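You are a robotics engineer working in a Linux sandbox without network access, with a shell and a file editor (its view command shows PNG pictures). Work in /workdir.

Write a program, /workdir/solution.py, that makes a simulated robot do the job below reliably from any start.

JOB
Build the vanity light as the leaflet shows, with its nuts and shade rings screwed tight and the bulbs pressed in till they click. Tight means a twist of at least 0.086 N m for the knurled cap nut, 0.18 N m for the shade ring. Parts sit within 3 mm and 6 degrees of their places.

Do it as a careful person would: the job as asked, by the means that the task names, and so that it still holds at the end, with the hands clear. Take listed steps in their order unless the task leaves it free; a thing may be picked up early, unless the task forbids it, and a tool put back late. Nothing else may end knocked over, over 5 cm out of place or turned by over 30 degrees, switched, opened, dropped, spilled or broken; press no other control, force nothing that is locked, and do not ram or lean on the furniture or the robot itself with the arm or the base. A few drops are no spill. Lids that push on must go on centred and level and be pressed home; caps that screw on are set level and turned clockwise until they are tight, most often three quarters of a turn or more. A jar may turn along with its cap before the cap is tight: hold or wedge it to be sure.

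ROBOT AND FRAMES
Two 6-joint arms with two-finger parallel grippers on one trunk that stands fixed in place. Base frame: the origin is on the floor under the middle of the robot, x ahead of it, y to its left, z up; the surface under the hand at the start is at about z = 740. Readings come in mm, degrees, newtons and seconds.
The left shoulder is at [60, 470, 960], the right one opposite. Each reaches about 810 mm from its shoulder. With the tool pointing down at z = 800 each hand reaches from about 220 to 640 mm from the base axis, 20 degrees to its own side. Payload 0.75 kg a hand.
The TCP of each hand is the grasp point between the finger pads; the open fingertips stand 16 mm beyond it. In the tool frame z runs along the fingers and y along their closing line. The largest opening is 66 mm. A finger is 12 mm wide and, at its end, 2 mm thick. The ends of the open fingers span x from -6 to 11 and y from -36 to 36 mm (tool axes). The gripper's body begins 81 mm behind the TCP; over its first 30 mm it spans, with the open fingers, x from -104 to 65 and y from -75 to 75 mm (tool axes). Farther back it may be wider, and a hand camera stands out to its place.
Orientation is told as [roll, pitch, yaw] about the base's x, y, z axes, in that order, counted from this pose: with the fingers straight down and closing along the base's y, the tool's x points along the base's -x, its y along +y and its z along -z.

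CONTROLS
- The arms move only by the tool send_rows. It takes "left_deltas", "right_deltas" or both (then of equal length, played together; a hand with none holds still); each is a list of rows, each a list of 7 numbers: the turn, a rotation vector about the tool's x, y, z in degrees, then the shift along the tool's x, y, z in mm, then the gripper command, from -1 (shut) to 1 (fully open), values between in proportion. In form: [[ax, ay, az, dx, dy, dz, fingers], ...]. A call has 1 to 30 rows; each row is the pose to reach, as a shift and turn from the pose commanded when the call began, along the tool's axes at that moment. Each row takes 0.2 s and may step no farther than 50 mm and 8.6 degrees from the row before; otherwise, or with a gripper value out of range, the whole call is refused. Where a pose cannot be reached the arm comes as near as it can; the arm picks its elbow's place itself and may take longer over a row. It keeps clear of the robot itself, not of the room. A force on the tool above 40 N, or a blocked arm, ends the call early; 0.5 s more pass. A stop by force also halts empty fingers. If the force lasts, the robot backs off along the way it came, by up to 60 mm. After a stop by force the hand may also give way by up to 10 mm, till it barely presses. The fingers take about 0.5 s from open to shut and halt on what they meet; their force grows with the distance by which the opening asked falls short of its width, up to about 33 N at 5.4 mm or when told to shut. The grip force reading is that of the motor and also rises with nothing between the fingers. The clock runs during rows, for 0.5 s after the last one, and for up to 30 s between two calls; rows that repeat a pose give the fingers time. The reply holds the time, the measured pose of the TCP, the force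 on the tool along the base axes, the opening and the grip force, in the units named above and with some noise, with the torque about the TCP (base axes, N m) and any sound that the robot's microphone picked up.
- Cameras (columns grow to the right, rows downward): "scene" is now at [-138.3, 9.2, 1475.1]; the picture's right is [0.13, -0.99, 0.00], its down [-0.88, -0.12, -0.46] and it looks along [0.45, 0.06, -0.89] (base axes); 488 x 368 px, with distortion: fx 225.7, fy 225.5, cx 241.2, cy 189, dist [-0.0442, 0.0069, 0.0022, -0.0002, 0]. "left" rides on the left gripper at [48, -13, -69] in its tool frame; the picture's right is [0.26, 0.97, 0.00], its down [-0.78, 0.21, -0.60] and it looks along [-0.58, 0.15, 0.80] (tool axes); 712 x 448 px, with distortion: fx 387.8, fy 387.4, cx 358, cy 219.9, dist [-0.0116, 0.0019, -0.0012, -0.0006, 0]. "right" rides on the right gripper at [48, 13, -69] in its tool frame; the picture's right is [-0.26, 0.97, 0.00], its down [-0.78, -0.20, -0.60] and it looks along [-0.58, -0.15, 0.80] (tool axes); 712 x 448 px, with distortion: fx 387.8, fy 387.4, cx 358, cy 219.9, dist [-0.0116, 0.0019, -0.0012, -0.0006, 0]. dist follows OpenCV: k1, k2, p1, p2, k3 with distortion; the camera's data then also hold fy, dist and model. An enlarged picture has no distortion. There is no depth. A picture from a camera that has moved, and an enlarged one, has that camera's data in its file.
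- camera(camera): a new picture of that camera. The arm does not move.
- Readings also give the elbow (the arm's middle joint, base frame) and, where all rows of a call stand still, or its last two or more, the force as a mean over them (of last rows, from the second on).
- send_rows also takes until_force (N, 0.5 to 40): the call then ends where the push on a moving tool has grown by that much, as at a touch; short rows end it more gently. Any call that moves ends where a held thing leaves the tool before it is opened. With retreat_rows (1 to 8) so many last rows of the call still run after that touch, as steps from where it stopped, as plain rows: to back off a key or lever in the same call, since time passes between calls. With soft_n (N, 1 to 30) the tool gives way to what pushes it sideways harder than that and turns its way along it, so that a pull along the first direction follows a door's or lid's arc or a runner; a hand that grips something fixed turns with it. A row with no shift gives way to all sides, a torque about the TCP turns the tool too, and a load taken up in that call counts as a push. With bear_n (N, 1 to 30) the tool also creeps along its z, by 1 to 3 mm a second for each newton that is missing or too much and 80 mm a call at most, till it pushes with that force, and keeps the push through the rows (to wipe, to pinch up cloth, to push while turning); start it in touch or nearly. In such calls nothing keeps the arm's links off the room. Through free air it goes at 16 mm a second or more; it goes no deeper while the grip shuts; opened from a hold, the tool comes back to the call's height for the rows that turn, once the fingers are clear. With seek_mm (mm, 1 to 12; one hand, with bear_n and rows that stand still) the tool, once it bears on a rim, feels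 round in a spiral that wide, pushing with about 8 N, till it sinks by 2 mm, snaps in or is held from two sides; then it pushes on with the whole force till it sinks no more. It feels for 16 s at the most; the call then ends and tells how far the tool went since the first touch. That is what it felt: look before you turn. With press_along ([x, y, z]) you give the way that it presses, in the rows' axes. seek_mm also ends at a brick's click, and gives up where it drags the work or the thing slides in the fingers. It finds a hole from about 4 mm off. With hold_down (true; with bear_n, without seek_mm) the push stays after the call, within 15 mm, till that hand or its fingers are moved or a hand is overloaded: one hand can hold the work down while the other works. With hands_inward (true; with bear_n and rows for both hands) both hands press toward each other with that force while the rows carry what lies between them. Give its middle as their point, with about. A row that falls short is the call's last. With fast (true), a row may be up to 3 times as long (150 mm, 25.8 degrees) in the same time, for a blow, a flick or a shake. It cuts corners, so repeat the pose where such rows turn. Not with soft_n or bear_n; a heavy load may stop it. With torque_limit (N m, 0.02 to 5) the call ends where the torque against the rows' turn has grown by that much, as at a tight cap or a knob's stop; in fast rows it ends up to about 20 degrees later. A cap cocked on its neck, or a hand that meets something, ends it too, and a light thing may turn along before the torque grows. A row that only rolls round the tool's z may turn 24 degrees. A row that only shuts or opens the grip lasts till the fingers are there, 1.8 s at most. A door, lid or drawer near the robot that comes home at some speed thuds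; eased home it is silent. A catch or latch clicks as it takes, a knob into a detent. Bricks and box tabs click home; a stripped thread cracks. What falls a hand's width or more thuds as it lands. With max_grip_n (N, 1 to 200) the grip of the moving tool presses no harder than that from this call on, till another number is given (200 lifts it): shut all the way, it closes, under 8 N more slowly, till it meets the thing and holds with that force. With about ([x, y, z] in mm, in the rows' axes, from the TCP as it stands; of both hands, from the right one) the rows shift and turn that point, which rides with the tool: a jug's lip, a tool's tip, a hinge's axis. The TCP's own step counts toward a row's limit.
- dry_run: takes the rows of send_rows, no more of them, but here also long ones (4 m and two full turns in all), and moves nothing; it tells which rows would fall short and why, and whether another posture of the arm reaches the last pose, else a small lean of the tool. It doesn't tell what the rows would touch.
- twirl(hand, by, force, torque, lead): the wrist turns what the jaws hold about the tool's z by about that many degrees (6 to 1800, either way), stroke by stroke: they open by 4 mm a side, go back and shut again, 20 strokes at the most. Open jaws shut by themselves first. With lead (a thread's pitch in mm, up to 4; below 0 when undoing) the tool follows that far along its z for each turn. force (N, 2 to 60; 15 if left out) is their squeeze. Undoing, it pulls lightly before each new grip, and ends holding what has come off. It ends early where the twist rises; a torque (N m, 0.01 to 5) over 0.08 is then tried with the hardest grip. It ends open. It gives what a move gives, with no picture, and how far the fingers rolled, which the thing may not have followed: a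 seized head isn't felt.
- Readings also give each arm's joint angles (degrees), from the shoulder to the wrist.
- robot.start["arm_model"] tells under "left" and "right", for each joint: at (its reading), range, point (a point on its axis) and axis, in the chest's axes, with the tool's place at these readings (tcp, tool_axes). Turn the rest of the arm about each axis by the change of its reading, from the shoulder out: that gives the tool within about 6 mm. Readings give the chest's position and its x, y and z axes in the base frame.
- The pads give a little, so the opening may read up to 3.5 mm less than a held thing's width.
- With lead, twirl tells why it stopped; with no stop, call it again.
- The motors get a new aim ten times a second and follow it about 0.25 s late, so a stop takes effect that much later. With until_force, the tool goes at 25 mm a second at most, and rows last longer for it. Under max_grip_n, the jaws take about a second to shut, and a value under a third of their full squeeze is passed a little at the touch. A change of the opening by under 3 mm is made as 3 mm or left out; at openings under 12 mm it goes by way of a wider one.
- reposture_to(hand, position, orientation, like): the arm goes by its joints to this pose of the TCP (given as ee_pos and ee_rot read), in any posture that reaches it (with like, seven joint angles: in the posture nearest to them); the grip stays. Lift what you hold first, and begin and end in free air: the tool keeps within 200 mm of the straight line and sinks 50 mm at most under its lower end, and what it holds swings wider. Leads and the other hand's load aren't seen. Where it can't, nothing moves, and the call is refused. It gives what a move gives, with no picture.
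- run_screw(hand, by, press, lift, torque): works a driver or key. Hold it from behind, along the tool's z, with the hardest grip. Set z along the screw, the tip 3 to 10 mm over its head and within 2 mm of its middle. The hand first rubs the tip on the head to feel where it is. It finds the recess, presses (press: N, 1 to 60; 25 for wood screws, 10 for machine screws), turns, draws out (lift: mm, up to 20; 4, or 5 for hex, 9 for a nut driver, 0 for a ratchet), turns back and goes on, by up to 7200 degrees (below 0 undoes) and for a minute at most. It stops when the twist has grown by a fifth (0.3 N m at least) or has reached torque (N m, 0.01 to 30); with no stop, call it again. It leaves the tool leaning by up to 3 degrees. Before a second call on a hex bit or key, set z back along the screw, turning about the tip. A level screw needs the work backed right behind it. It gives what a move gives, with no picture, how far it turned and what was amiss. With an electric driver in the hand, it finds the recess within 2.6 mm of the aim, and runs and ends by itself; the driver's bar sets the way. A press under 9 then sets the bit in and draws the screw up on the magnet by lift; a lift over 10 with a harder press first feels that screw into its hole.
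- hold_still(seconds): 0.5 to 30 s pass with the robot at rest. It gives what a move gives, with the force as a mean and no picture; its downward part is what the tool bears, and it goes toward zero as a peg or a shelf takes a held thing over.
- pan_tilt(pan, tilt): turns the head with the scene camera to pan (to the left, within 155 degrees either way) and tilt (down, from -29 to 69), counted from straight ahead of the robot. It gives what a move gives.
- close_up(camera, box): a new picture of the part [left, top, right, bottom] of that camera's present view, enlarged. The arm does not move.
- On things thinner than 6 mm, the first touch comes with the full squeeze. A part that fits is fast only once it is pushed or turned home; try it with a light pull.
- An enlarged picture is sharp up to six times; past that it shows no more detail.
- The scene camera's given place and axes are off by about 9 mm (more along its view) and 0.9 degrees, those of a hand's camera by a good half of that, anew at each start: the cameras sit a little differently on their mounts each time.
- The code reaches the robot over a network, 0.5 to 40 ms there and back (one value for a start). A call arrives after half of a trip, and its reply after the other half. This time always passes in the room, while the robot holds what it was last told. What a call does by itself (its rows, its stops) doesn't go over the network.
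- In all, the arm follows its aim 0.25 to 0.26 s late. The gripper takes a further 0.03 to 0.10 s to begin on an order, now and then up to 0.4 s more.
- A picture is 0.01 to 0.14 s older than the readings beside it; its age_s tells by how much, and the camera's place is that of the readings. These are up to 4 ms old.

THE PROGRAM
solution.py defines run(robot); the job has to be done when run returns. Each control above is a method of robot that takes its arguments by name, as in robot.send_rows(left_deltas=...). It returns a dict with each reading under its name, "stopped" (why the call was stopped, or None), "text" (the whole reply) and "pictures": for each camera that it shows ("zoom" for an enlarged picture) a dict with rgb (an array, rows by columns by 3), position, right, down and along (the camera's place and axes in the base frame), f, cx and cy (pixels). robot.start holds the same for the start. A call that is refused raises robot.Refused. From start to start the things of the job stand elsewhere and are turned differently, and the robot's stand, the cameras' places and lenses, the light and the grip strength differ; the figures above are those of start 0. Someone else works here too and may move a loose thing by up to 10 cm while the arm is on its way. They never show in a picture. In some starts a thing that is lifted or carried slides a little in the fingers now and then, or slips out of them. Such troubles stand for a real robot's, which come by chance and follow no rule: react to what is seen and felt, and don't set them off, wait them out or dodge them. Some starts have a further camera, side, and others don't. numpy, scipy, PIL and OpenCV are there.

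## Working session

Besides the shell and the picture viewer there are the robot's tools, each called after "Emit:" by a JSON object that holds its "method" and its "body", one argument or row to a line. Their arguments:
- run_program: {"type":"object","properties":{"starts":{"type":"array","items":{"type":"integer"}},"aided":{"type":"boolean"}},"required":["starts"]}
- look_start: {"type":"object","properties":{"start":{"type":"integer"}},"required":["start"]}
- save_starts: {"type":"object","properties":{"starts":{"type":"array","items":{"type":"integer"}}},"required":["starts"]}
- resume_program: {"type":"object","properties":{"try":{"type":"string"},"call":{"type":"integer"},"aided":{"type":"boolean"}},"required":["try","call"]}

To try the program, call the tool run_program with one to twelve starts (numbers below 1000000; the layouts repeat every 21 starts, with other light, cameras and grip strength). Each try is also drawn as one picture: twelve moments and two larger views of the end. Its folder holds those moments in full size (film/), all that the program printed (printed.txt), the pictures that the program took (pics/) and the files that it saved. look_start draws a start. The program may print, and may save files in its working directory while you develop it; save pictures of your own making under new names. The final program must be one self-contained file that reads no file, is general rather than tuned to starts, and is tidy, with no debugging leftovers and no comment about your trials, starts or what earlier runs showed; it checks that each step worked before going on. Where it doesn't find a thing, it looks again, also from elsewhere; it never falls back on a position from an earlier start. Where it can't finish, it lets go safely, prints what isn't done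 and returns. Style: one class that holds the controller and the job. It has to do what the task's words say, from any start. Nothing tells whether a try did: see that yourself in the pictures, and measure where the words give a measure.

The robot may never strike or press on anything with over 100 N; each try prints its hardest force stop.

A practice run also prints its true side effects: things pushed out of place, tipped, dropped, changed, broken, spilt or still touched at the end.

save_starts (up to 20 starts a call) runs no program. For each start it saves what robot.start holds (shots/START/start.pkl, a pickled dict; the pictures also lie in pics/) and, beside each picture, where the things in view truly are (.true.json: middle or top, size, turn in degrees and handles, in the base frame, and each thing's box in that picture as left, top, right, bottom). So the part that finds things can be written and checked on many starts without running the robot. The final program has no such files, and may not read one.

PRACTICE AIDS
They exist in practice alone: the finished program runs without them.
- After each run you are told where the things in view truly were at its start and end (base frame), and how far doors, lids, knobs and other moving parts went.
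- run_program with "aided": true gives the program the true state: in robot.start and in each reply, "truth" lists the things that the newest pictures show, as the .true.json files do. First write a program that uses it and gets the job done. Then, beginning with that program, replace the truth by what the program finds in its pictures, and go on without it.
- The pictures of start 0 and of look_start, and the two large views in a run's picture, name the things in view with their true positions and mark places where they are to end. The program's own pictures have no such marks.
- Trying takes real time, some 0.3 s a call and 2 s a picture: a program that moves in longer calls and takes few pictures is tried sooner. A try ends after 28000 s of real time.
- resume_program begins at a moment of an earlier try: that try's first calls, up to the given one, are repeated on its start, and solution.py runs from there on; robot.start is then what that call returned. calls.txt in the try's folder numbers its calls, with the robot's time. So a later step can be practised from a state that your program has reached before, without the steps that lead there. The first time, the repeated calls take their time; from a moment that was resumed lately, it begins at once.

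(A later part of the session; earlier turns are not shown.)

```bash
cd /workdir && cat src/work.py
```

```text
    # ------------------------------------------------------------ taking and putting down

    def sight_part(self, arm, part, P):
        """Measures a loose part from close by. Returns its pose, spun as nearly like P as can be."""
        view, kind = self.snap(arm), part.kind
        self.sight_fixture(view, least=120)
        place = carry(P, (BALL if kind == "bulb" else SHAPES[kind]).middle)
        guesses = [P @ pose([0, y, 0]) for y in range(-160, 161, 20)] if kind == "bar" else [P] + self.rests(kind, place, 12)
        spread = ASKEW if part.askew else self.spread_at_rest(kind, place)
        fit = self.fit_part(view, kind, guesses, spread, 18, self.in_the_way(self.standing(part)), tries=5)
        self.note('    part %.2f %.2f n%d' % (fit.worth, fit.score, fit.count), difference(fit.T, P)[:3], 'axis', fit.T[:3, 2], 'z %.1f' % fit.T[2, 3])  #dbg
        if fit.worth < 0.42:
            self.forget(part, phantom=True)
            raise Hitch(f"the {kind} is not where it was")
        part.T = fit.T
        return fit.T if kind == "bar" else pose(fit.T[:3, 3], swing(P[:3, 2], fit.T[:3, 2]) @ P[:3, :3])

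    def pick(self, parts, early=False):
        """Takes the handiest of these parts, or first what is in its way. If it lies otherwise than was thought,
        the grip is planned anew."""
        for _ in range(4):
            plan = self.plan_pick(parts, early)
            blockers = self.blockers(plan.part) if plan.cost > 40 and not early and plan.part.waits < 2 else []
            if blockers:
                plan.part.waits += 1
                return self.pick(blockers, early=True)
            if plan.cost > 150:
                self.forget(plan.part, phantom=True)
                raise Hitch(f"no {plan.part.kind} can be reached")
            arm, part, grip = plan.arm, plan.part, self.grips_for(plan.part)[plan.grip]
            self.note('PICK', part.kind, arm.name, 'cost %.1f' % plan.cost, 'grip', plan.grip, plan.P[:3, 3], self.told(arm, plan.P @ grip.T), 'to', plan.way.slot.y if plan.way.slot else plan.way.goal[:2, 3])  #dbg
            self.fly(arm, backed(plan.P @ grip.T, STAND_OFF), grip.opening)
            P, parts = self.sight_part(arm, part, plan.P), [part]
            if degrees_between(P[:3, 2], plan.P[:3, 2]) < 8 and np.linalg.norm(P[:3, 3] - plan.P[:3, 3]) < 20:
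                break
        part.failed.append(plan.grip)
        self.take(arm, part, P, grip, early)
        part.failed.pop()

    def take(self, arm, part, P, grip, early):
        """Goes on to a part at the pose P, grips it and lifts it."""
        T = P @ grip.T
        q, distance = self.joints(arm, T)
        if distance > REACH + 3 or abs(q - np.clip(q, *LIMITS)).max() > 0.03:
            raise Hitch(f"the {part.kind} is out of reach")
        above = shifted(T, UP * 2.5 * grip.squashes)
        self.go(arm, backed(T, 32), above, pace=0.25)
        self.settle(arm, above, [3, 0, FINGERTIP], 1.3 if grip.squashes else 2.2)
        if grip.squashes:
            self.sink_to(arm, T[2, 3])
        self.grip(arm, 0, free=False, max_grip_n=200)
        self.note('    gap', arm.gap, 'high %.1f' % (self.tool(arm)[2, 3] - T[2, 3]))  #dbg
        if not grip.gaps[0] < arm.gap < grip.gaps[1]:
            self.let_go(arm, grip.opening)
            raise Hitch(f"the fingers missed the {part.kind}")
        held = inverse(self.tool(arm)) @ P
        held = shifted(held, [0, -(held @ grip.T @ pose([3, 0, FINGERTIP]))[1, 3], 0])
        if not grip.squashes or self.ease_up(arm, held[:3, 3]):
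            arm.held = Record(part=part, T=held, grip=grip, early=early, misses=0, doubts=0)
            self.go(arm, self.tool(arm, self.raised(arm, self.tool(arm), 25)), pace=0.3, free=False, max_grip_n=200)
        if not arm.held or self.tool(arm)[2, 3] < T[2, 3] + 12:
            self.let_go(arm, grip.opening)
            raise Hitch(f"the {part.kind} does not come up")

    def sink_to(self, arm, height):
        """Lowers the tool the last few millimetres to a height."""
        for _ in range(3):
            above = self.tool(arm)[2, 3] - height
            if above > 1.2:
                self.go(arm, shifted(self.tool(arm), -UP * above), pace=0.2, free=False)

    def ease_up(self, arm, point):
        """Lifts a gasket off its peg or socket in small steps of the shoulder, while the wrist keeps it from rubbing there.
        It collapses as it comes free: the fingers need time to follow, and must not clamp the peg then.
        Tells whether it came up."""
        start, shoulder = carry(self.tool(arm), point), arm.q[1]
        for count in range(1, 17):
            gone = carry(self.tool(arm), point) - start
            self.note('      ease', gone, arm.gap)  #dbg
            if gone[2] > (10.5 if arm.gap < 45 else 24):
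                return True
            q = arm.q + self.wrist_step(arm, point, -gone, np.eye(6)[1] * -EASE * (1 if gone[2] > 0.5 else 0.4))
            q[1] = shoulder - count * EASE
            self.follow((arm, [(q, None)]), free=False, max_grip_n=200 if arm.gap > 45 else 7)
        return False

    def let_go(self, arm, opening):
        """Opens the fingers and draws them back."""
        arm.held = None
        if arm.opening != opening:
            self.grip(arm, opening, free=False)
        T = self.tool(arm)
        self.go(arm, backed(T, 20), self.tool(arm, self.raised(arm, backed(T, STAND_OFF), 1)), pace=0.6)

    def deliver(self, arm):
        """Takes the held part to its post, or to a place from which it can be taken there."""
        held = arm.held
        way = self.cheapest(arm, held.part, [regrip(held.grip, inverse(held.T))], np.zeros(1), held.early)
        if way.cost > 150 or held.misses > 3:
            way = self.way_down(arm)
        self.note('DELIVER', held.part.kind, 'cost %.1f' % way.cost, way.slot.y if way.slot else way.goal[:2, 3], self.told(arm, way.goal @ inverse(held.T)))  #dbg
        if way.slot:
            self.insert(arm, way.slot, inverse(self.fixture) @ way.goal)
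        else:
            self.put_down(arm, way.goal)

    def way_down(self, arm):
        """A free place for the held part that needs the least turn of the hand."""
        kind, P = arm.held.part.kind, self.pose_of(arm.held.part)
        places = self.resting_places(kind, [arm], self.relief(self.standing()), kind == "bulb")
        if not places:
            raise Hitch(f"there is no room for the {kind}")
        goal = min(places, key=lambda T: degrees_between(T[:3, 2], P[:3, 2]))
        return Record(cost=0, slot=None, goal=pose(goal[:3, 3], swing(P[:3, 2], goal[:3, 2]) @ P[:3, :3]))

    def put_down(self, arm, goal):
        held = arm.held
        self.fly(arm, shifted(goal, UP * 25) @ inverse(held.T))
        view = self.snap(arm)
        if held.misses < 6 and not held.grip.squashes:
            self.sight_load(view)
        self.sight_fixture(view, least=120)
        T = goal @ inverse(held.T)
        T = shifted(T, UP * max(MAT + 4 - carry(T, finger_points(arm.gap))[:, 2].min(), 0))
        self.go(arm, shifted(T, UP * 6), shifted(T, UP * -1.5), pace=0.3, free=False)
        self.note('    put down', difference(self.pose_of(held.part), goal) * D6)  #dbg
        P = self.pose_of(held.part)
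        held.part.T = pose([*P[:2, 3], MAT], swing(P[:3, 2], UP) @ P[:3, :3]) if goal[2, 2] > 0.8 else pose([*P[:2, 3], goal[2, 3]], goal)
        held.part.askew = False
        self.let_go(arm, held.grip.opening)

    # ------------------------------------------------------------ mounting

    def insert(self, arm, slot, spun):
        """Lowers the held part onto its post and lets go."""
        spec, held = KINDS[slot.kind], arm.held

        def at(height):
            return self.fixture @ pose([11 * spun[0, 2], slot.y + 11 * spun[1, 2], height], spun) @ inverse(held.T)

        self.fly(arm, self.lookout(arm, at(spec.entry + 4), slot))
        view = self.snap(arm)
        self.sight_load(view)
        seen = self.sight_fixture(view)
        if not seen and held.doubts < (1 if seen is None else 3):
            held.doubts += 1
            arm.blocked.append(arm.q)
            return self.look_at_fixture(arm)
        hover = at(spec.entry + 3.5)
        self.go(arm, pose([*hover[:2, 3], max(view.tool[2, 3] - 10, hover[2, 3] + 12)], hover), hover, pace=0.6)
        self.settle(arm, hover, held.T[:3, 3], 0.6 if slot.kind == "nut" else 1.0)
        slot.clicks = self.clicks
        height = self.hook_on(arm, at) if slot.kind == "gasket" else self.lower(arm, at, spec)
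        self.unsettle_fixture(0.7, 0.15)
        if height > spec.caught:
            held.misses += 1
            self.go(arm, at(spec.entry + 15), pace=0.4)
            raise Hitch(f"the {slot.kind} did not go onto its post")
        self.mount(held.part, slot, spun)
        if slot.kind == "gasket":
            inward = shifted(self.tool(arm), unit(self.pose_of(held.part)[:3, 2] * [1, 1, 0]) * 3 + UP * 2)
            arm.held = None
            self.grip(arm, held.grip.opening, free=False)
            self.go(arm, inward, pace=0.2, free=False)
        self.let_go(arm, held.grip.opening)
        slot.done = spec.top is not None and height < spec.seat + 3.5

    def hook_on(self, arm, at):
        """A gasket that is lowered blindly catches on the socket's edge. So it comes tipped, its low side is drawn
        against the socket, from where it falls home if the inner finger is clear. Returns the height of its foot."""
        rest, part = MAT + SOCKET_TOP + 2.5 - carry(at(0), finger_points(arm.gap))[:, 2].min(), arm.held.part
        goal = at(rest) @ arm.held.T
        self.go(arm, at(rest), pace=0.2, free=False)
        if self.pose_of(part)[2, 3] > goal[2, 3] + 1.5:
            self.sink_to(arm, at(rest)[2, 3] + 0.5)
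        self.note('    tipped', (inverse(self.fixture) @ self.pose_of(part))[:3, 3], 'gap', arm.gap, 'tips %.1f' % (carry(self.tool(arm), finger_points(arm.gap))[:, 2].min() - MAT))  #dbg
        draw = goal[:3, 3] - 20 * goal[:3, 2] - self.pose_of(part)[:3, 3]
        self.follow((arm, [(arm.q + self.wrist_step(arm, arm.held.T[:3, 3], draw), None)]), free=False)
        self.note('    drawn', (inverse(self.fixture) @ self.pose_of(part))[:3, 3], 'gap', arm.gap)  #dbg
        return self.pose_of(part)[2, 3] - MAT

    def check_seat(self, slot):
        """Looks whether a part that was let go above its seat has fallen home, and pushes it down if not.
        One that will not go, like a gasket that hangs steeply on its socket, is to be taken off again."""
        spec, part = KINDS[slot.kind], slot.part
        arm = self.nearest_arm(carry(self.fixture, [0, slot.y, 0]))
        if slot.tries or np.linalg.norm(self.tool(arm)[:3, 3] - carry(self.fixture, [0, slot.y, 130])) > 70:
            arm = self.take_post(slot, SOCKET_TOP + 12, OPENING, (0, 90, 45, -45)[slot.tries % 4], 0)[0]
        else:
            slot.tries += 1
        view = self.snap(arm)
        self.sight_fixture(view)
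        fit = self.sight_post(view, slot)
        seen = fit.worth > 0.48 or (fit.worth > 0.3 and fit.score > 0.75 if slot.kind == "gasket" else fit.score > 0.45)
        slot.done = seen and fit.height < spec.seat + 5
        if slot.done:
            return
        if slot.tries < 7 and (slot.kind != "gasket" or seen and degrees_between(fit.T[:3, 2], UP) < 31):
            return self.push_home(slot, fit.T[:3, 2] * [1, 1, 0])
        if seen:
            part.T, part.slot, slot.part, part.askew = fit.T, None, None, True
        elif slot.tries > 3:
            self.forget(part)
        raise Hitch(f"the {slot.kind} is not seen on its seat")

    def mount(self, part, slot, spun=None):
        """Notes that a part is on its post, though not yet home."""
        part.T = pose([0, slot.y, getattr(KINDS[slot.kind], "seat" if slot.kind == "gasket" else "rest")], spun if slot.kind == "bar" else None)
        part.slot, slot.part, slot.turned, slot.snug, slot.tries = slot, part, 0.0, False, 0

    def lower(self, arm, at, spec):
        """Lowers the held part in steps, as long as it follows, and feels for the way where it has stuck.
        Returns the height of its foot."""
        for goal in [level for level in (spec.entry - 6, spec.entry - 16) if level > spec.rest + 2] + [spec.rest - 1]:
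            self.go(arm, at(goal), pace=0.25, free=False)
            height = goal + self.tool(arm)[2, 3] - at(goal)[2, 3]
            self.note('    lower to %.1f: %.1f' % (goal, height), (inverse(self.fixture) @ self.pose_of(arm.held.part))[:2, 3], self.reply[arm.name + '_force'])  #dbg
            if height > goal + 3.5 or self.reply["stopped"]:
                break
        if height > spec.caught and (arm.held.misses or height < spec.entry + 1.5):
            self.follow((arm, [(None, None)] * 3), free=False, bear_n=4, seek_mm=3, press_along=(-self.tool(arm)[2, :3]).tolist())
            height = self.pose_of(arm.held.part)[2, 3] - MAT
            self.note('    sought %.1f' % height, (inverse(self.fixture) @ self.pose_of(arm.held.part))[:2, 3])  #dbg
            if spec.rest + 4 < height < spec.caught:
                self.go(arm, shifted(self.tool(arm), UP * (spec.rest - height)), pace=0.25, free=False)
        return height

    def take_post(self, slot, height, opening, roll, pad):
        """Brings the fingers to just over a post, with the last joint at roll degrees and its axis pad mm
        beside the post's. Returns the arm, and its pose with the fingertips at that height."""
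        for look in (True, False):
            arm, T = self.over_post(slot, height)
            T = self.tool(arm, np.r_[self.joints(arm, T)[0][:5], math.radians(roll)]) @ pose([-pad, 0, 0])
            if look:
                self.fly(arm, self.tool(arm, self.raised(arm, T @ pose([0, 0, -45]), 1)), opening)
                if self.sight_fixture(self.snap(arm)) is False and slot.tries > 1:
                    slot.tries = 0
                    self.look_at_fixture(arm)
                    raise Hitch("the fixture was not where it had been")
        self.note('POST', slot.kind, slot.y, arm.name, self.told(arm, T))  #dbg
        slot.tries += 1
        return arm, T

    def push_home(self, slot, lean):
        """Pushes down a part that has stuck on its socket, with a finger on each side of the socket. The finger on
        the high side of a part that leans levels it, and draws it to the middle."""
        spec, (arm, T) = KINDS[slot.kind], self.over_post(slot, SOCKET_TOP)
        x, y, _ = lean @ T[:3, :3]
        roll = (math.degrees(self.joints(arm, T)[0][5] + math.atan2(-x, y)) + 90) % 180 - 90
        arm, T = self.take_post(slot, SOCKET_TOP + 14, 42, roll, 4.5)
        aside = lean * 3 / max(np.linalg.norm(lean), 0.25)
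        self.go(arm, shifted(T, aside), pace=0.4)
        self.settle(arm, shifted(T, aside), [4, 0, FINGERTIP], 1.0)
        self.go(arm, shifted(T, aside - UP * 7), shifted(T, -aside - UP * 17), shifted(T, UP * (spec.top - SOCKET_TOP - 20)),
                pace=0.07, free=False)
        height = carry(inverse(self.fixture) @ self.tool(arm), [4, 0, FINGERTIP])[2]
        self.note('    pushed to %.1f' % height, 'want', spec.top, self.reply[arm.name + '_force'])  #dbg
        self.unsettle_fixture(1, 0.3)
        self.let_go(arm, 42)
        if not -3.5 < height - spec.top < 4.5:
            raise Hitch(f"the {slot.kind} was not felt on its seat")
        slot.done = slot.kind != "gasket"

    def roll(self, arm, end, opening, step=23.9, **options):
        """Sets the grip, and then turns the last joint alone to the angle end, in steps (degrees)."""
        aim, by = arm.aim, end - math.degrees(arm.aim[5])
        angles = np.linspace(0, by, min(math.ceil(abs(by) / step), 29) + 1)[int(opening == arm.opening):]
        rows = [[0, 0, float(angle), 0, 0, 0, 2 * opening / OPENING - 1] for angle in angles]
        arm.aim, arm.opening, arm.way[5] = np.r_[aim[:5], math.radians(end)], opening, by > 0
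        self.take_readings(self.robot.send_rows(**{arm.name + "_deltas": rows}, **options))

    def take_thread(self, slot, foot, roll, pad):
        """Brings open fingers down round a nut or a ring whose foot is at that height."""
        thread = THREADS[slot.kind]
        arm, T = self.take_post(slot, max(foot + thread.grip[0], KINDS[slot.kind].seat + 7), thread.opening, roll, pad)
        self.go(arm, T @ pose([0, 0, -20]), T, pace=0.4)
        self.settle(arm, T, [0, 0, FINGERTIP], 0.8)
        return arm

    def holds_thread(self, arm, slot):
        """Whether the fingers grip the nut or ring squarely, clear of what is below it."""
        spec, thread = KINDS[slot.kind], THREADS[slot.kind]
        tips = carry(inverse(self.fixture) @ self.tool(arm), [0, 0, FINGERTIP]) - [0, slot.y, 0]
        self.note('      grip', arm.gap, tips, 'twist %.3f' % self.twist(arm), 'turned %.0f' % slot.turned)  #dbg
        return (abs(arm.gap - thread.width) < 2 and np.linalg.norm(tips[:2]) < 7.5
                and spec.seat + 1.5 < tips[2] < slot.part.T[2, 3] + thread.grip[1])

    def leave_thread(self, arm, slot):
        self.unsettle_fixture(2, 0.5)
        self.relax(arm, arm.q, THREADS[slot.kind].opening, max_grip_n=200)
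        self.let_go(arm, THREADS[slot.kind].opening)

    def run_down(self, slot):
        """Turns a nut or a ring clockwise, stroke by stroke, till it meets its seat or the hand has to be set anew."""
        spec, thread = KINDS[slot.kind], THREADS[slot.kind]
        arm, strokes = self.take_thread(slot, slot.part.T[2, 3], -160, 0.8), 0
        level = arm.q[1:3]
        while strokes < 12:
            self.relax(arm, np.r_[arm.q[0], level, arm.q[3:]], 0, max_grip_n=thread.squeeze)
            bare = arm.gap < thread.width - 8
            if not self.holds_thread(arm, slot):
                break
            before, near = arm.q[5], slot.turned > thread.turns - 450
            self.roll(arm, 135, 0, 10.5 if near else 23.9, torque_limit=thread.stop)
            strokes, slot.tries = strokes + 1, 0
            slot.turned += max(math.degrees(arm.q[5] - before), 60)
            slot.part.T[2, 3] = np.interp(slot.turned, [0, thread.turns], [spec.rest, spec.seat])
            if not self.holds_thread(arm, slot) or self.reply["stopped"] or self.twist(arm) > 0.6 * thread.tight:
                slot.snug = slot.turned > 0.7 * thread.turns
                break
            self.roll(arm, -160, thread.opening)
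        self.leave_thread(arm, slot)
        if not strokes:
            if slot.tries > (1 if bare else 3):
                self.forget(slot.part)
            raise Hitch(f"the fingers missed the {slot.kind} on its post")
        if slot.turned > thread.turns + 900:
            slot.snug = True
            raise Hitch(f"the {slot.kind} does not meet its seat")

    def tighten(self, slot):
        """Turns a nut or a ring on in small steps, with the hardest grip, till the torque proves it tight."""
        thread, twists = THREADS[slot.kind], [0.0]
        arm = self.take_thread(slot, slot.part.T[2, 3], -25, 3.5)
        self.relax(arm, arm.q, 0, max_grip_n=200)
        while self.holds_thread(arm, slot) and len(twists) * thread.step < 50:
            slot.done = min(twists[-2:]) > 0.7 * thread.tight and np.mean(twists[-2:]) > thread.tight
            if slot.done:
                slot.part.T[2, 3] = KINDS[slot.kind].seat
                break
            self.roll(arm, math.degrees(arm.aim[5]) + thread.step, 0)
            twists.append(self.twist(arm))
        self.leave_thread(arm, slot)
        if not slot.done:
            slot.snug = max(twists) > 0.7 * thread.tight
            raise Hitch(f"the {slot.kind} is not tight yet")

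    def twist(self, arm):
        """The torque with which the part resists a clockwise turn."""
        return -float(self.tool(arm)[:3, 2] @ self.reply[arm.name + "_ft_torque"])

    def press(self, slot):
        """Presses a bulb down by its top till it clicks."""
        arm, T = self.take_post(slot, KINDS["bulb"].rest + GLOBE + 21.4, 14, 0, 5)
        hover, sunk = shifted(T, UP * 6), 0.0
        self.go(arm, hover, pace=0.4)
        self.settle(arm, hover, [4, 0, FINGERTIP], 1.0)
        for depth in (4, 8, 12, 16, 21, 27, 34):
            self.go(arm, shifted(T, UP * -depth), pace=0.2, free=False)
            sunk = T[2, 3] - self.tool(arm)[2, 3]
            self.note('    press', depth, difference(self.tool(arm), T) * D6, self.reply[arm.name + '_force'])  #dbg
            if self.clicks > slot.clicks or self.reply["stopped"] or sunk > 10:
                break
        self.unsettle_fixture(1, 0.3)
        self.let_go(arm, 14)
        self.grip(arm, OPENING)
        fit = self.sight_post(self.snap(arm), slot)
        if self.clicks == slot.clicks and slot.tries < 3:
            if sunk > 10 and fit.score < 0.5:
                self.forget(slot.part)
            raise Hitch("the bulb did not click")
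        if self.clicks == slot.clicks:
            print("A bulb was pressed three times, but no click was heard.")
        slot.part.T[2, 3], slot.done = KINDS["bulb"].seat, True

    # ------------------------------------------------------------ the job

    def finish(self, slot):
        """Takes a part that is on its post a step further home."""
        if slot.kind in THREADS:
            (self.tighten if slot.snug else self.run_down)(slot)
        else:
            (self.press if slot.kind == "bulb" else self.check_seat)(slot)

    def advance(self, kind):
        """Takes the next step toward having all parts of a kind mounted."""
        holder = next((arm for arm in self.arms if arm.held), None)
        begun = next((slot for slot in self.slots if slot.part and not slot.done), None)
        if holder:
            self.deliver(holder)
        elif self.lost:
            self.search(self.lost.pop())
        elif begun:
            self.finish(begun)
        elif self.perched() and kind != "bulb":
            self.pick(self.perched(), early=True)
        elif not self.loose(kind):
            self.search(kind)
        elif kind == "shade" and len(self.loose(kind)) == 3 and self.shut_in():
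            self.pick(self.shut_in(), early=True)
        else:
            self.pick(self.loose(kind))

    def persist(self, done, step, *arguments):
        """Repeats a step till done() holds. It gives up after too many hitches or steps."""
        hitches = 0
        for _ in range(90):
            if done():
                return
            try:
                step(*arguments)
            except (Hitch, self.robot.Refused) as hitch:
                self.note('HITCH', hitch)  #dbg
                hitches += 1
                if not isinstance(hitch, Hitch):
                    self.take_bearings()
                if hitches > 14:
                    raise
        raise Hitch("the work does not get on")

    def build(self):
        self.persist(lambda: self.parts, self.survey)
        for kind in KINDS:
            self.persist(lambda: all(slot.done for slot in self.slots if slot.kind == kind), self.advance, kind)
            for arm in self.arms:
                arm.blocked.clear()

    def withdraw(self, arm):
        """Sets down what the hand holds, and takes the hand out of the way."""
        if arm.held:
            arm.held.misses += 2
            self.put_down(arm, self.way_down(arm).goal)
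        self.fly(arm, self.parking(arm), OPENING)
        arm.parked = True

    def work(self):
        try:
            self.build()
        except (Hitch, self.robot.Refused) as hitch:
            print(f"Stopped: {hitch}.")
        for arm in sorted(self.arms, key=lambda arm: not arm.held) if self.fixture is not None else ():
            try:
                self.persist(lambda: arm.parked and not arm.held, self.withdraw, arm)
            except (Hitch, self.robot.Refused) as hitch:
                print(f"The {arm.name} hand could not be withdrawn: {hitch}.")
        undone = [slot.kind for slot in self.slots if not slot.done]
        print("Not done: " + ", ".join(undone) + "." if undone else "The vanity light is built.")


def run(robot):
    VanityLight(robot).work()
```

```bash
cd /workdir && cat src/job.py src/look.py
```

```text
class Hitch(Exception):
    """A step went wrong and has to be tried again."""


class VanityLight:
    """Builds the vanity light. Poses are in the base frame, as the calibrated arms know it."""

    def __init__(self, robot):
        self.robot = robot
        self.arms = [self.new_arm("left", 1), self.new_arm("right", -1)]
        self.clicks = 0
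        self.take_readings(robot.start)
        self.fixture = self.mat = None
        self.doubt = np.diag(np.r_[ARM_SPREAD, ARM_SPREAD, np.zeros(6)] ** 2)
        self.doubt[36:, 36:] = np.kron(np.ones((2, 2)), np.diag([100, 100, 0.3]) ** 2)
        self.parts, self.phantoms, self.last_seen, self.lost = [], [], [], []
        self.survey_lines = itertools.cycle([(235, 1100), (290, 1060), (250, 1020)])
        self.slots = [Record(kind=kind, y=y, part=None, done=False, clicks=0) for kind in KINDS for y in KINDS[kind].posts]

    # ------------------------------------------------------------ where the arms are

    def new_arm(self, name, side):
        start = self.robot.start
        shoulder = np.array(start["arm_model"][name]["point"][1]) + np.round(start["chest position"])
        arm = Record(name=name, side=side, shoulder=shoulder, error=np.zeros(18), mount=camera_mount(side),
                     lead=np.zeros((2, 6)), way=np.ones(6, int), aim=None, sure=False, opening=OPENING,
                     held=None, parked=False, blocked=[])
        view = view_of(start["pictures"][name])
        arm.lens = Record(f=view.f, c=view.c, dist=view.dist, size=view.size)
        return arm

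    @staticmethod
    def told_pose(arm, reply):
        R = Rotation.from_euler("xyz", reply[arm.name + "_ee_rot"], degrees=True).as_matrix()
        return pose(reply[arm.name + "_ee_pos"], R @ DOWN)

    def take_readings(self, reply):
        self.reply = reply
        self.clicks += bool(re.search("heard:.*(snap|click)", reply["text"]))
        for arm in self.arms:
            arm.q = backward(shifted(self.told_pose(arm, reply), -arm.shoulder))[0]
            arm.gap = reply[arm.name + "_finger_gap"]
            if reply["stopped"]:
                arm.aim, arm.sure = arm.q, False
            elif arm.aim is None or re.search(arm.name + " (hand out of reach|tool went since)", reply["text"]):
                arm.aim, arm.sure = arm.q + self.lead(arm, arm.q), False

    def take_bearings(self):
        """After a refused call it is not known where the arms were told to go."""
        for arm in self.arms:
            arm.aim = None
        self.take_readings(self.robot.hold_still(seconds=0.5))

    @staticmethod
    def tool(arm, q=None):
        """The pose of the fingers at the joint readings q (one set or many), or at the present ones."""
        e = arm.error
        return pose(arm.shoulder + e[6:9], turn(e[9:12])) @ forward((arm.q if q is None else q) + e[:6]) @ moved(pose(), e[12:])

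    @staticmethod
    def joints(arm, T):
        """The inverse of tool(), with the wrist's distance from the shoulder."""
        e = arm.error
        q, distance = backward(inverse(pose(arm.shoulder + e[6:9], turn(e[9:12]))) @ T @ inverse(moved(pose(), e[12:])))
        return q - e[:6], distance

    def sighting_model(self, view):
        """How the fixture, as a view shows it, moves with the unknowns (both arms' errors, the fixture's and
        the mat's place), and the scatter that they do not explain."""
        arm, p = view.arm, view.tool[:3, 3]
        first, out = 18 * (arm.side < 0), lever(self.fixture[:3, 3] - p)
        J = np.zeros((6, 42))
        J[:, first:first + 18] = out @ np.hstack([jacobian(view.q + arm.error[:6]), lever(p - arm.shoulder),
                                                  np.kron(np.eye(2), view.tool[:3, :3])])
        J[[0, 1, 5], [36, 37, 38]] = -1
        return J, out @ spread_of([0.35, 0.35, 0.7], 0.15) @ out.T

    def unsettle_fixture(self, shift, degrees):
        """The fixture stands loose; after a touch its place is less sure."""
        self.doubt[36:39, 36:39] += np.diag([shift, shift, math.radians(degrees)]) ** 2

    def unsettle_arm(self, arm, share):
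        """Adds that share of the first doubt about an arm's errors."""
        self.doubt[:36, :36] += np.diag(np.kron([arm.side > 0, arm.side < 0], share * ARM_SPREAD) ** 2)

    def surprise(self, view, fit):
        """How unlikely a fit of the fixture is by what is known, as a chi-square."""
        (J, scatter), miss = self.sighting_model(view), difference(self.fixture, fit.T)
        return miss @ np.linalg.solve(J @ self.doubt @ J.T + scatter + blur_of(fit), miss)

    def calibrate(self, view, fit):
        """An iterated Kalman step: corrects the arm's errors and the fixture's place by a fit of the fixture."""
        seen, total, miss = inverse(view.tool) @ fit.T, np.zeros(42), difference(self.fixture, fit.T)
        self.unsettle_arm(view.arm, 0.03)
        surprise = self.surprise(view, fit)  #dbg
        if self.surprise(view, fit) > 25:
            self.unsettle_fixture(max(5.0, np.linalg.norm(miss[:2])), max(1.0, abs(math.degrees(miss[5]))))
        told = difference(fit.T @ inverse(self.fixture) @ view.tool, view.tool) * D6  #dbg
        for _ in range(3):
            J, scatter = self.sighting_model(view)
            gain = self.doubt @ J.T @ np.linalg.inv(J @ self.doubt @ J.T + scatter + blur_of(fit))
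            step = gain @ (difference(self.fixture, view.tool @ seen) + J @ total) - total
            total += step
            for k, arm in enumerate(self.arms):
                arm.error = arm.error + step[18 * k:18 * k + 18]
            self.fixture = moved(self.fixture, np.r_[step[36:38], 0, 0, 0, step[38]])
            self.placed(view)
        was, self.mat = self.mat, moved(self.mat, np.r_[total[39:41], 0, 0, 0, total[41]])
        for part in self.parts:
            part.T = part.T if part.slot else self.mat @ inverse(was) @ part.T
        self.doubt -= gain @ J @ self.doubt
        self.doubt = (self.doubt + self.doubt.T) / 2
        self.note('    calib %.2f n%d chi %.0f' % (fit.score, fit.count, surprise), told, 'fixture', total[36:39] * [1, 1, 57.3])  #dbg

    # ------------------------------------------------------------ moving

    def lead(self, arm, q):
        """How far the joints' commands must lead them, going the way that they last went."""
        return (friction(q) + arm.lead)[arm.way, range(6)]

    def jump(self, arm, T):
        """Goes to T by the joints. From then on the commanded pose is known, which rows count from."""
        q = self.joints(arm, T)[0]
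        arm.way = (q > arm.q).astype(int)
        arm.aim, arm.sure = q + self.lead(arm, q), True
        aim = shifted(forward(arm.aim), arm.shoulder)
        angles = Rotation.from_matrix(aim[:3, :3] @ DOWN).as_euler("xyz", degrees=True)
        self.take_readings(self.robot.reposture_to(hand=arm.name, position=aim[:3, 3].tolist(), orientation=angles.tolist()))
        if not self.reply["stopped"]:
            self.take_readings(self.robot.hold_still(seconds=0.5))
        self.feel_loads()

    def rows_for(self, arm, path):
        """Rows that carry the soft joints along a path of (joint readings, opening) in spite of their friction."""
        back, last, rows = inverse(forward(arm.aim)), arm.q, []
        arm.asked = np.zeros(6, bool)
        for q, opening in path:
            if q is not None:
                go = abs(q - last) > np.where((q > last) == arm.way, 0.3, 1) * LEAST_STEP
                arm.way = np.where(go, q > last, arm.way)
                arm.aim = np.where(go, q + self.lead(arm, q), arm.aim)
                arm.asked |= go
                last = np.where(go, q, last)
            T, arm.opening = back @ forward(arm.aim), arm.opening if opening is None else opening
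            rows.append(np.r_[np.degrees(rotvec(T)), T[:3, 3], 2 * arm.opening / OPENING - 1])
        return rows

    def follow(self, *moves, free=True, **options):
        """Plays paths, given as pairs of arm and path, together. A move through free air must run to its end,
        and teaches the joints' friction."""
        length = max(len(path) for _, path in moves)
        for first in range(0, length, 30):
            rows = {arm.name + "_deltas": np.array(self.rows_for(arm, (path + [(None, None)] * length)[first:min(first + 30, length)]))
                    for arm, path in moves}
            pace = {"fast": True} if any(map(too_long, rows.values())) else {}
            self.take_readings(self.robot.send_rows(**{k: v.tolist() for k, v in rows.items()}, **pace, **options))
            self.feel_loads()
            if self.reply["stopped"] or "out of reach" in self.reply["text"]:
                if free:
                    for arm, path in moves:
                        arm.blocked += [q for q, _ in path[-1:] if q is not None]
                    raise Hitch("a move was cut short: " + (self.reply["stopped"] or "out of reach"))
                return
        for arm, _ in moves if free else ():
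            surprise = arm.aim - arm.q - self.lead(arm, arm.q)
            arm.sure = arm.sure and (abs(surprise * arm.asked) < LOST).all()
            if not arm.sure: self.note('    UNSURE', np.degrees(surprise))  #dbg
            if arm.sure and self.joints(arm, self.tool(arm))[1] < 550:
                arm.lead[arm.way, range(6)] += 0.15 * np.clip(surprise, -0.006, 0.006) * arm.asked

    def holds_load(self, arm):
        return arm.gap > arm.held.grip.gaps[0] and self.reply[arm.name + "_grasp_force"] > 4

    def feel_loads(self):
        for arm in self.arms:
            if arm.held and not self.holds_load(arm):
                part = arm.held.part
                self.take_readings(self.robot.hold_still(seconds=1.0))
                if self.holds_load(arm):
                    raise Hitch(f"the {part.kind} slid in the fingers")
                part.T, arm.held = self.pose_of(part), None
                self.forget(part)
                raise Hitch(f"the {part.kind} slipped out of the fingers")

    def paced(self, arm, joints, pace=1.0, ease=True):
        """A path of evenly paced rows along a chain of joint readings, easing out at its end."""
        T = self.tool(arm, joints)
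        turns = Rotation.from_matrix(np.swapaxes(T[:-1, :3, :3], 1, 2) @ T[1:, :3, :3]).magnitude()
        times = np.max([np.linalg.norm(np.diff(T[:, :3, 3], axis=0), axis=1) / 60, turns / 0.33,
                        abs(np.diff(joints, axis=0)).max(1) / 0.4], 0) / pace
        times = np.r_[0, np.cumsum(times + 1e-6)]
        end = times[-1] - ease * min(0.2, 0.3 * times[-1])
        at = np.r_[np.linspace(0, end, math.ceil(end) + 1)[1:], [times[-1]] * ease]
        return [(q, None) for q in np.transpose([np.interp(at, times, angles) for angles in joints.T])]

    def straight(self, arm, *poses, pace=1.0, ease=True):
        """A path in straight lines through poses. A first row takes up the joints' slack, so that the tool
        sets out the right way."""
        poses = [self.tool(arm)] + list(poses)
        chain = [moved(a, difference(b, a) * t) for a, b in zip(poses, poses[1:]) for t in (0.25, 0.5, 0.75, 1)]
        joints = self.joints(arm, np.array(poses[:1] + chain))[0]
        slack = np.clip(joints[1] - arm.q, -1.1 * LEAST_STEP, 1.1 * LEAST_STEP)
        turns_back = (slack[1] > 0) != arm.way[1]
        return [(arm.q + slack, None)] * int(turns_back) + self.paced(arm, joints, pace, ease)

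    def go(self, arm, *poses, pace=1.0, **options):
        self.follow((arm, self.straight(arm, *poses, pace=pace)), **options)

    def grip(self, arm, opening, **options):
        self.follow((arm, [(None, opening)]), **options)

    def relax(self, arm, q, opening, **options):
        """Commands each joint to the middle of its friction at q, where it neither creeps nor pushes, and sets the grip."""
        aim = q + (friction(q) + arm.lead).mean(0)
        T = inverse(forward(arm.aim)) @ forward(aim)
        rows = [[*np.degrees(rotvec(T)), *T[:3, 3], 2 * gap / OPENING - 1] for gap in (arm.opening, opening)]
        arm.aim, arm.opening = aim, opening
        self.take_readings(self.robot.send_rows(**{arm.name + "_deltas": np.array(rows).tolist()}, **options))

    def raised(self, arm, T, height):
        """The joints for T raised by that much, and drawn in if it would be out of reach."""
        wrist = T[:3, 3] - HAND * T[:3, 2] + UP * height - arm.shoulder
        shift = UP * height - unit(wrist) * max(np.linalg.norm(wrist) - 585, 0) * (height > 0)
        return np.clip(self.joints(arm, shifted(T, shift))[0], *LIMITS) if height else self.joints(arm, T)[0]

    def fly(self, arm, T, opening=None):
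        """Goes to T in an arc that keeps the hand and its load clear of everything."""
        for other in self.arms:
            if other is not arm and not other.parked:
                other.parked = arm.parked = True
                self.fly(other, self.parking(other))
                other.parked = True
        arm.parked = False
        points = np.r_[BODY, finger_points(max(arm.gap, opening or 0))]
        if arm.held:
            points = np.r_[points, carry(arm.held.T, skin(SHAPES[arm.held.part.kind], 14))]
        ground, heights = np.maximum(self.relief(self.standing()).wide, MAT + 15), (0, 30, 60, 100, 160)
        ups, downs = ([self.raised(arm, P, height) for height in heights] for P in (self.tool(arm), T))
        ways = self.tool(arm, np.linspace(np.array(ups)[:, None], np.array(downs)[None], 18))
        want = np.maximum(overlap(ground, ways, points) + 25, 0)
        cost = want.max(0) + want.mean(0) + 0.04 * np.add.outer(heights, heights)
        up, down = np.unravel_index(np.argmin(cost), cost.shape)
        stops = [arm.q, ups[up], downs[down], downs[0]]
        legs = self.paced(arm, np.concatenate([np.linspace(a, b, 6) for a, b in zip(stops, stops[1:])]))
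        path = [(q, opening) for q, _ in legs]
        if not arm.sure:
            self.follow((arm, path[:-1] or [(None, opening)]))
            self.jump(arm, T)
        else:
            self.follow((arm, path))

    @staticmethod
    def parking(arm):
        return pose(arm.shoulder + [290, 0, 20], DOWN)

    def wrist_step(self, arm, point, shift, along=np.zeros(6)):
        """The step of the joints that shifts a point of the tool's frame that far in the level. The wrist makes it,
        while the other joints step by along."""
        J = (lever(self.tool(arm)[:3, :3] @ point) @ jacobian(arm.q + arm.error[:6]))[:2]
        step = np.array(along)
        step[3:] = np.linalg.solve(J[:, 3:].T @ J[:, 3:] + 400 * np.eye(3), J[:, 3:].T @ (shift[:2] - J @ along))
        return step

    def settle(self, arm, goal, point, within, tries=3):
        """Brings a point of the tool's frame to where it lies at the pose goal, most exactly in the level.
        The wrist does the fine part."""
        for attempt in range(tries + 1):
            T = self.tool(arm)
            miss = difference(goal @ pose(point), T @ pose(point))
            off = np.linalg.norm(miss[:2])
            self.note('    settle', miss * D6)  #dbg
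            miss[2] *= not -2.5 < miss[2] < 4.5
            if np.linalg.norm(miss[:3]) > (25 if attempt < tries else 7):
                arm.sure = False
                raise Hitch("the hand did not get to its place")
            if off < within * (1 + 0.15 * attempt) and not miss[2] or attempt == tries:
                return
            J = lever(T[:3, :3] @ point) @ jacobian(arm.q + arm.error[:6])
            weight = 1 / np.array([0.1, 0.1, 1.3, 0.012, 0.012, 0.012])
            for joints in ([3, 4], [0, 4], [3, 4, 5], [0, 3, 4, 5], [0, 1, 3, 4, 5], [0, 2, 3, 4, 5], [0, 1, 2, 3, 4, 5]):
                step = np.zeros(6)
                step[joints] = np.linalg.lstsq(weight[:, None] * J[:, joints], weight * miss, rcond=None)[0]
                if np.linalg.norm(weight * (miss - J @ step)) < 1.8:
                    break
            self.follow((arm, [(arm.q + np.clip(step, -0.06, 0.06), None)]))

    # ------------------------------------------------------------ looking

    def snap(self, arm, box=None):
        """A picture from the hand, or an enlarged part of it."""
        if box is None:
            view = view_of(self.robot.camera(camera=arm.name)["pictures"][arm.name])
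        else:
            view = view_of(self.robot.close_up(camera=arm.name, box=[float(v) for v in box])["pictures"]["zoom"])
        view.arm, view.q, view.gap, view.enlarged = arm, arm.q, arm.gap, box is not None
        return self.placed(view)

    def placed(self, view):
        """Gives a view its camera's pose and what blocks it, by the present calibration."""
        view.tool = self.tool(view.arm, view.q)
        view.T = view.tool @ view.arm.mount
        view.screens = [(solid, view.tool) for solid in finger_screens(view.gap)]
        return view

    def find_mount(self, arm, views):
        """Finds how the camera sits on the hand from where the fingers show."""
        rgb = np.median([view.rgb for view in views], 0).astype(np.uint8)
        still = [Record(**{**vars(view), "T": pose(), "screens": []}) for view in views]
        blend = Record(**{**vars(still[0]), "image": smoothed(rgb)})
        solids = [(solid, inverse(camera_mount(arm.side))) for solid in fingers(views[0].gap)]
        starts = [(score, pose(np.r_[shift * (100 + depth) / blend.f, depth])) for depth in range(-16, 17, 4)
                  for score, shift in scored_shifts(blend, edges_of(blend, [(s, shifted(T, UP * depth)) for s, T in solids]), 90, 2)]
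        fits = [fit_body([blend], solids, T, spread_of(6, 0.6), reaches=(14, 8, 4, 2), prior=pose())
                for _, T in sorted(starts, key=lambda start: -start[0])[:8]]
        fit = fit_body(still, solids, max(fits, key=lambda f: f.score).T, spread_of(5, 0.5), reaches=(4, 2, 2), prior=pose())
        arm.mount = camera_mount(arm.side) @ inverse(fit.T)
        return fit.score

    def pose_of(self, part):
        """Where a part is: on the fixture, in a hand or by itself."""
        arm = next((arm for arm in self.arms if arm.held and arm.held.part is part), None)
        return self.tool(arm) @ arm.held.T if arm else self.fixture @ part.T if part.slot else part.T

    def landmarks(self):
        """The solids that show the fixture's place, in its frame; how far each can be trusted, since some parts
        sit with play; and the loose parts that hide them."""
        marks, trust, screens = list(FIXTURE), [1.0] * len(FIXTURE), []
        for part in self.parts:
            if part.slot:
                shows = part.slot.done and part.kind not in ("bar", "cup")
                marks.append((SHAPES[part.kind] if shows else blank(SHAPES[part.kind]), part.T))
                trust.append(1.0 if part.kind in THREADS else 0.12)
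            else:
                screens.append((SHAPES[part.kind], self.pose_of(part)))
        return marks, np.array(trust), screens

    def fit_fixture(self, view, guesses, spread, radius):
        """The best fit of the fixture within radius pixels of any guessed pose, or None if it is out of sight."""
        marks, trust, screens = self.landmarks()
        starts = []
        for T in guesses:
            edges = edges_of(view, [(shape, T @ P) for shape, P in marks], screens + view.screens, 7)
            if len(edges.X) >= 25:
                middle, share = edges.X.mean(0), min(1, len(edges.X) / 200) ** 0.3
                starts += [(score * share, shifted(T, on_level(view, project(view, middle) + shift, middle[2]) - middle), T)
                           for score, shift in (scored_shifts(view, edges, radius, 2) if radius > 16 else [(1, 0)])]
        fits = [fit_body([view], marks, start, spread, screens, (12, 8, 4, 2), T, trust)
                for _, start, T in sorted(starts, key=lambda start: -start[0])[:4]]
        return max(fits, key=lambda fit: fit.score * min(1, fit.count / 200) ** 0.3, default=None)

    def sight_fixture(self, view, least=25, score=0.38):
        """Fits the fixture where it is expected, or else round about, and learns from that. Tells whether it
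        was there, or None if too little of it is in sight."""
        J, scatter = self.sighting_model(view)
        spread = 3 * (J @ self.doubt @ J.T + scatter)
        edges = edges_of(view, [(shape, self.fixture @ T) for shape, T in FIXTURE], view.screens, 10)
        rows = normal_rows(view, edges, self.fixture[:3, 3])
        radius = min(2 * math.sqrt(((rows @ spread) * rows).sum(1).max(initial=0)), 70)
        yaws = (0, -0.05, 0.05) if spread[5, 5] > 0.04 ** 2 else (0,)
        fit = self.fit_fixture(view, [moved(self.fixture, [0, 0, 0, 0, 0, yaw]) for yaw in yaws], spread, radius)
        if fit is None or fit.count < least:
            self.note('    fixture hidden')  #dbg
            return None
        if fit.score < 0.58:
            guesses = [shifted(self.fixture, shift) for shift in box_points((-18, 18), (-24, 24), (0, 0), 6)]
            other = self.fit_fixture(view, guesses, spread + spread_of([6, 6, 3], 1), 22)
            fit = other if other and other.score > fit.score + 0.1 and other.count > max(least, 0.6 * fit.count) else fit
        if fit.score < (max(score, 0.5) if self.surprise(view, fit) > 16 else score):
            self.note('    fixture not seen %.2f n%d' % (fit.score, fit.count))  #dbg
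            self.unsettle_arm(view.arm, 0.2)
            return False
        self.calibrate(view, fit)
        return True

    def fit_part(self, view, kind, guesses, spread, slack, screens=(), tries=3):
        """The best fit of a part to a view, from the likeliest of the guessed poses and their shifts by up to slack mm."""
        shape, starts, screens = SHAPES[kind], [], list(screens)

        def merit(score, count, T):
            """A nut looks much alike from both ends, so the way of the first guess is favoured."""
            if kind != "nut":
                return score * count ** 0.15
            return score * count ** 0.3 * (1.08 if T[:3, 2] @ guesses[0][:3, 2] > 0.8 else 1)

        for T in guesses:
            middle = carry(T, shape.middle)
            edges, scale = edges_of(view, [(shape, T)], screens + view.screens), carry(inverse(view.T), middle)[2] / view.f[0]
            for score, shift in scored_shifts(view, edges, slack / scale, 2) if len(edges.X) > 10 else []:
                starts.append((merit(score, len(edges.X), T), pose(middle + view.T[:3, :2] @ shift * scale, T), pose(middle, T)))
        fits = [fit_body([view], [(shape, pose(-shape.middle))], start, spread, screens, (8, 5, 3, 2), prior)
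                for _, start, prior in sorted(starts, key=lambda start: -start[0])[:tries]]
        fit = max(fits, key=lambda fit: merit(fit.score, fit.count, fit.T), default=Record(T=guesses[0] @ pose(shape.middle), score=0.0, count=0))
        fit.T = fit.T @ pose(-shape.middle)
        return self.judged(fit, view, kind, screens)

    @staticmethod
    def judged(fit, view, kind, screens):
        """Gives a fit its worth, which also counts its colour and how much of the part shows."""
        shape = SHAPES[kind]
        fit.kind, fit.view, fit.place = kind, view, carry(fit.T, shape.middle)
        step = 5 * max(np.linalg.norm(fit.place - view.T[:3, 3]) - 0.5 * min(shape.size, 100), 40) / view.f[0]
        fit.share = fit.count / len(outline(shape, carry(inverse(fit.T), view.T[:3, 3]), step)[0])
        colour, (low, high) = colour_of(view, shape, fit.T, screens + view.screens), np.transpose([*COLOURS[kind], (-0.9, 9)])
        odd = np.linalg.norm(colour - np.clip(colour, low, high))
        near = np.linalg.norm(fit.place - view.T[:3, 3]) < 220
        shown = min(1, fit.share / (0.45 if kind == "bar" else 0.65) * (1 + 0.3 * near))
        fit.worth = fit.score * shown ** 0.6 / (1 + (odd / (0.9 if near else 0.3)) ** 2)
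        return fit

    def sight_load(self, view):
        """Measures how the part lies in the fingers. If that is not nearly as it was thought, the way has to be planned anew."""
        held = view.arm.held
        kind, was, by_side = held.part.kind, held.T, held.part.kind in ("gasket", "shade")
        axes = np.kron(np.eye(2), view.tool[:3, :3])
        spread = axes @ spread_of([2.5, 1.0 + 3 * by_side, 2.5], [2.5 + 2.5 * by_side, 5, 2.5]) @ axes.T
        rolls, fits = np.arange(-2, 3) * 0.12 if by_side else (0,), []
        for swings, slack in ((0, 6), (2, 6), (7, 14)):
            guesses = [view.tool @ pose([3, 0, 12], turn([a, 0.15 * b, 0])) @ pose([-3, 0, -12]) @ was
                       for a in rolls for b in range(-swings, swings + 1)]
            fits.append(self.fit_part(view, kind, guesses, spread, slack, tries=5))
            if swings and fits[-1].score > 0.55:
                break
        fit = max(fits, key=lambda fit: fit.score - 0.004 * degrees_between(fit.T[:3, 2], (view.tool @ was)[:3, 2]))
        self.note('    load %.2f n%d' % (fit.score, fit.count), difference(inverse(view.tool) @ fit.T, held.T) * D6, 'at', (inverse(view.tool) @ fit.T)[:3, 3], 'gap', view.gap)  #dbg
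        if fit.score > 0.35:
            held.T = inverse(view.tool) @ fit.T
        if fit.score <= 0.35 or degrees_between(was[:3, 2], held.T[:3, 2]) > 10:
            held.misses += 1
            raise Hitch(f"the {kind} lies otherwise in the fingers")

    def sight_post(self, view, slot):
        """The best fit of a slot's part to its post, and its height there. A gasket may hang on the socket's edge."""
        spec = KINDS[slot.kind]
        guesses = [pose([0, slot.y, z]) for z in np.arange(spec.seat, spec.entry + 1, 5)]
        if slot.kind == "gasket":
            guesses += [pose([0, slot.y, 72.5], turn(tilt * R[:, 0])) for tilt in (0.38, 0.68) for R in spins(2, np.arange(12) * math.pi / 6)]
        fit = self.fit_part(view, slot.kind, [self.fixture @ T for T in guesses], spread_of([1.5, 1.5, 4], [4, 4, 1]), 3,
                            self.in_the_way(self.standing(slot.part)))
        fit.height = fit.T[2, 3] - MAT
        self.note('    seat %.2f %.2f n%d' % (fit.worth, fit.score, fit.count), (inverse(self.fixture) @ fit.T)[:3, 3] - [0, slot.y, 0], 'tilt %.1f' % degrees_between(fit.T[:3, 2], UP), 'want', spec.seat)  #dbg
        return fit
```

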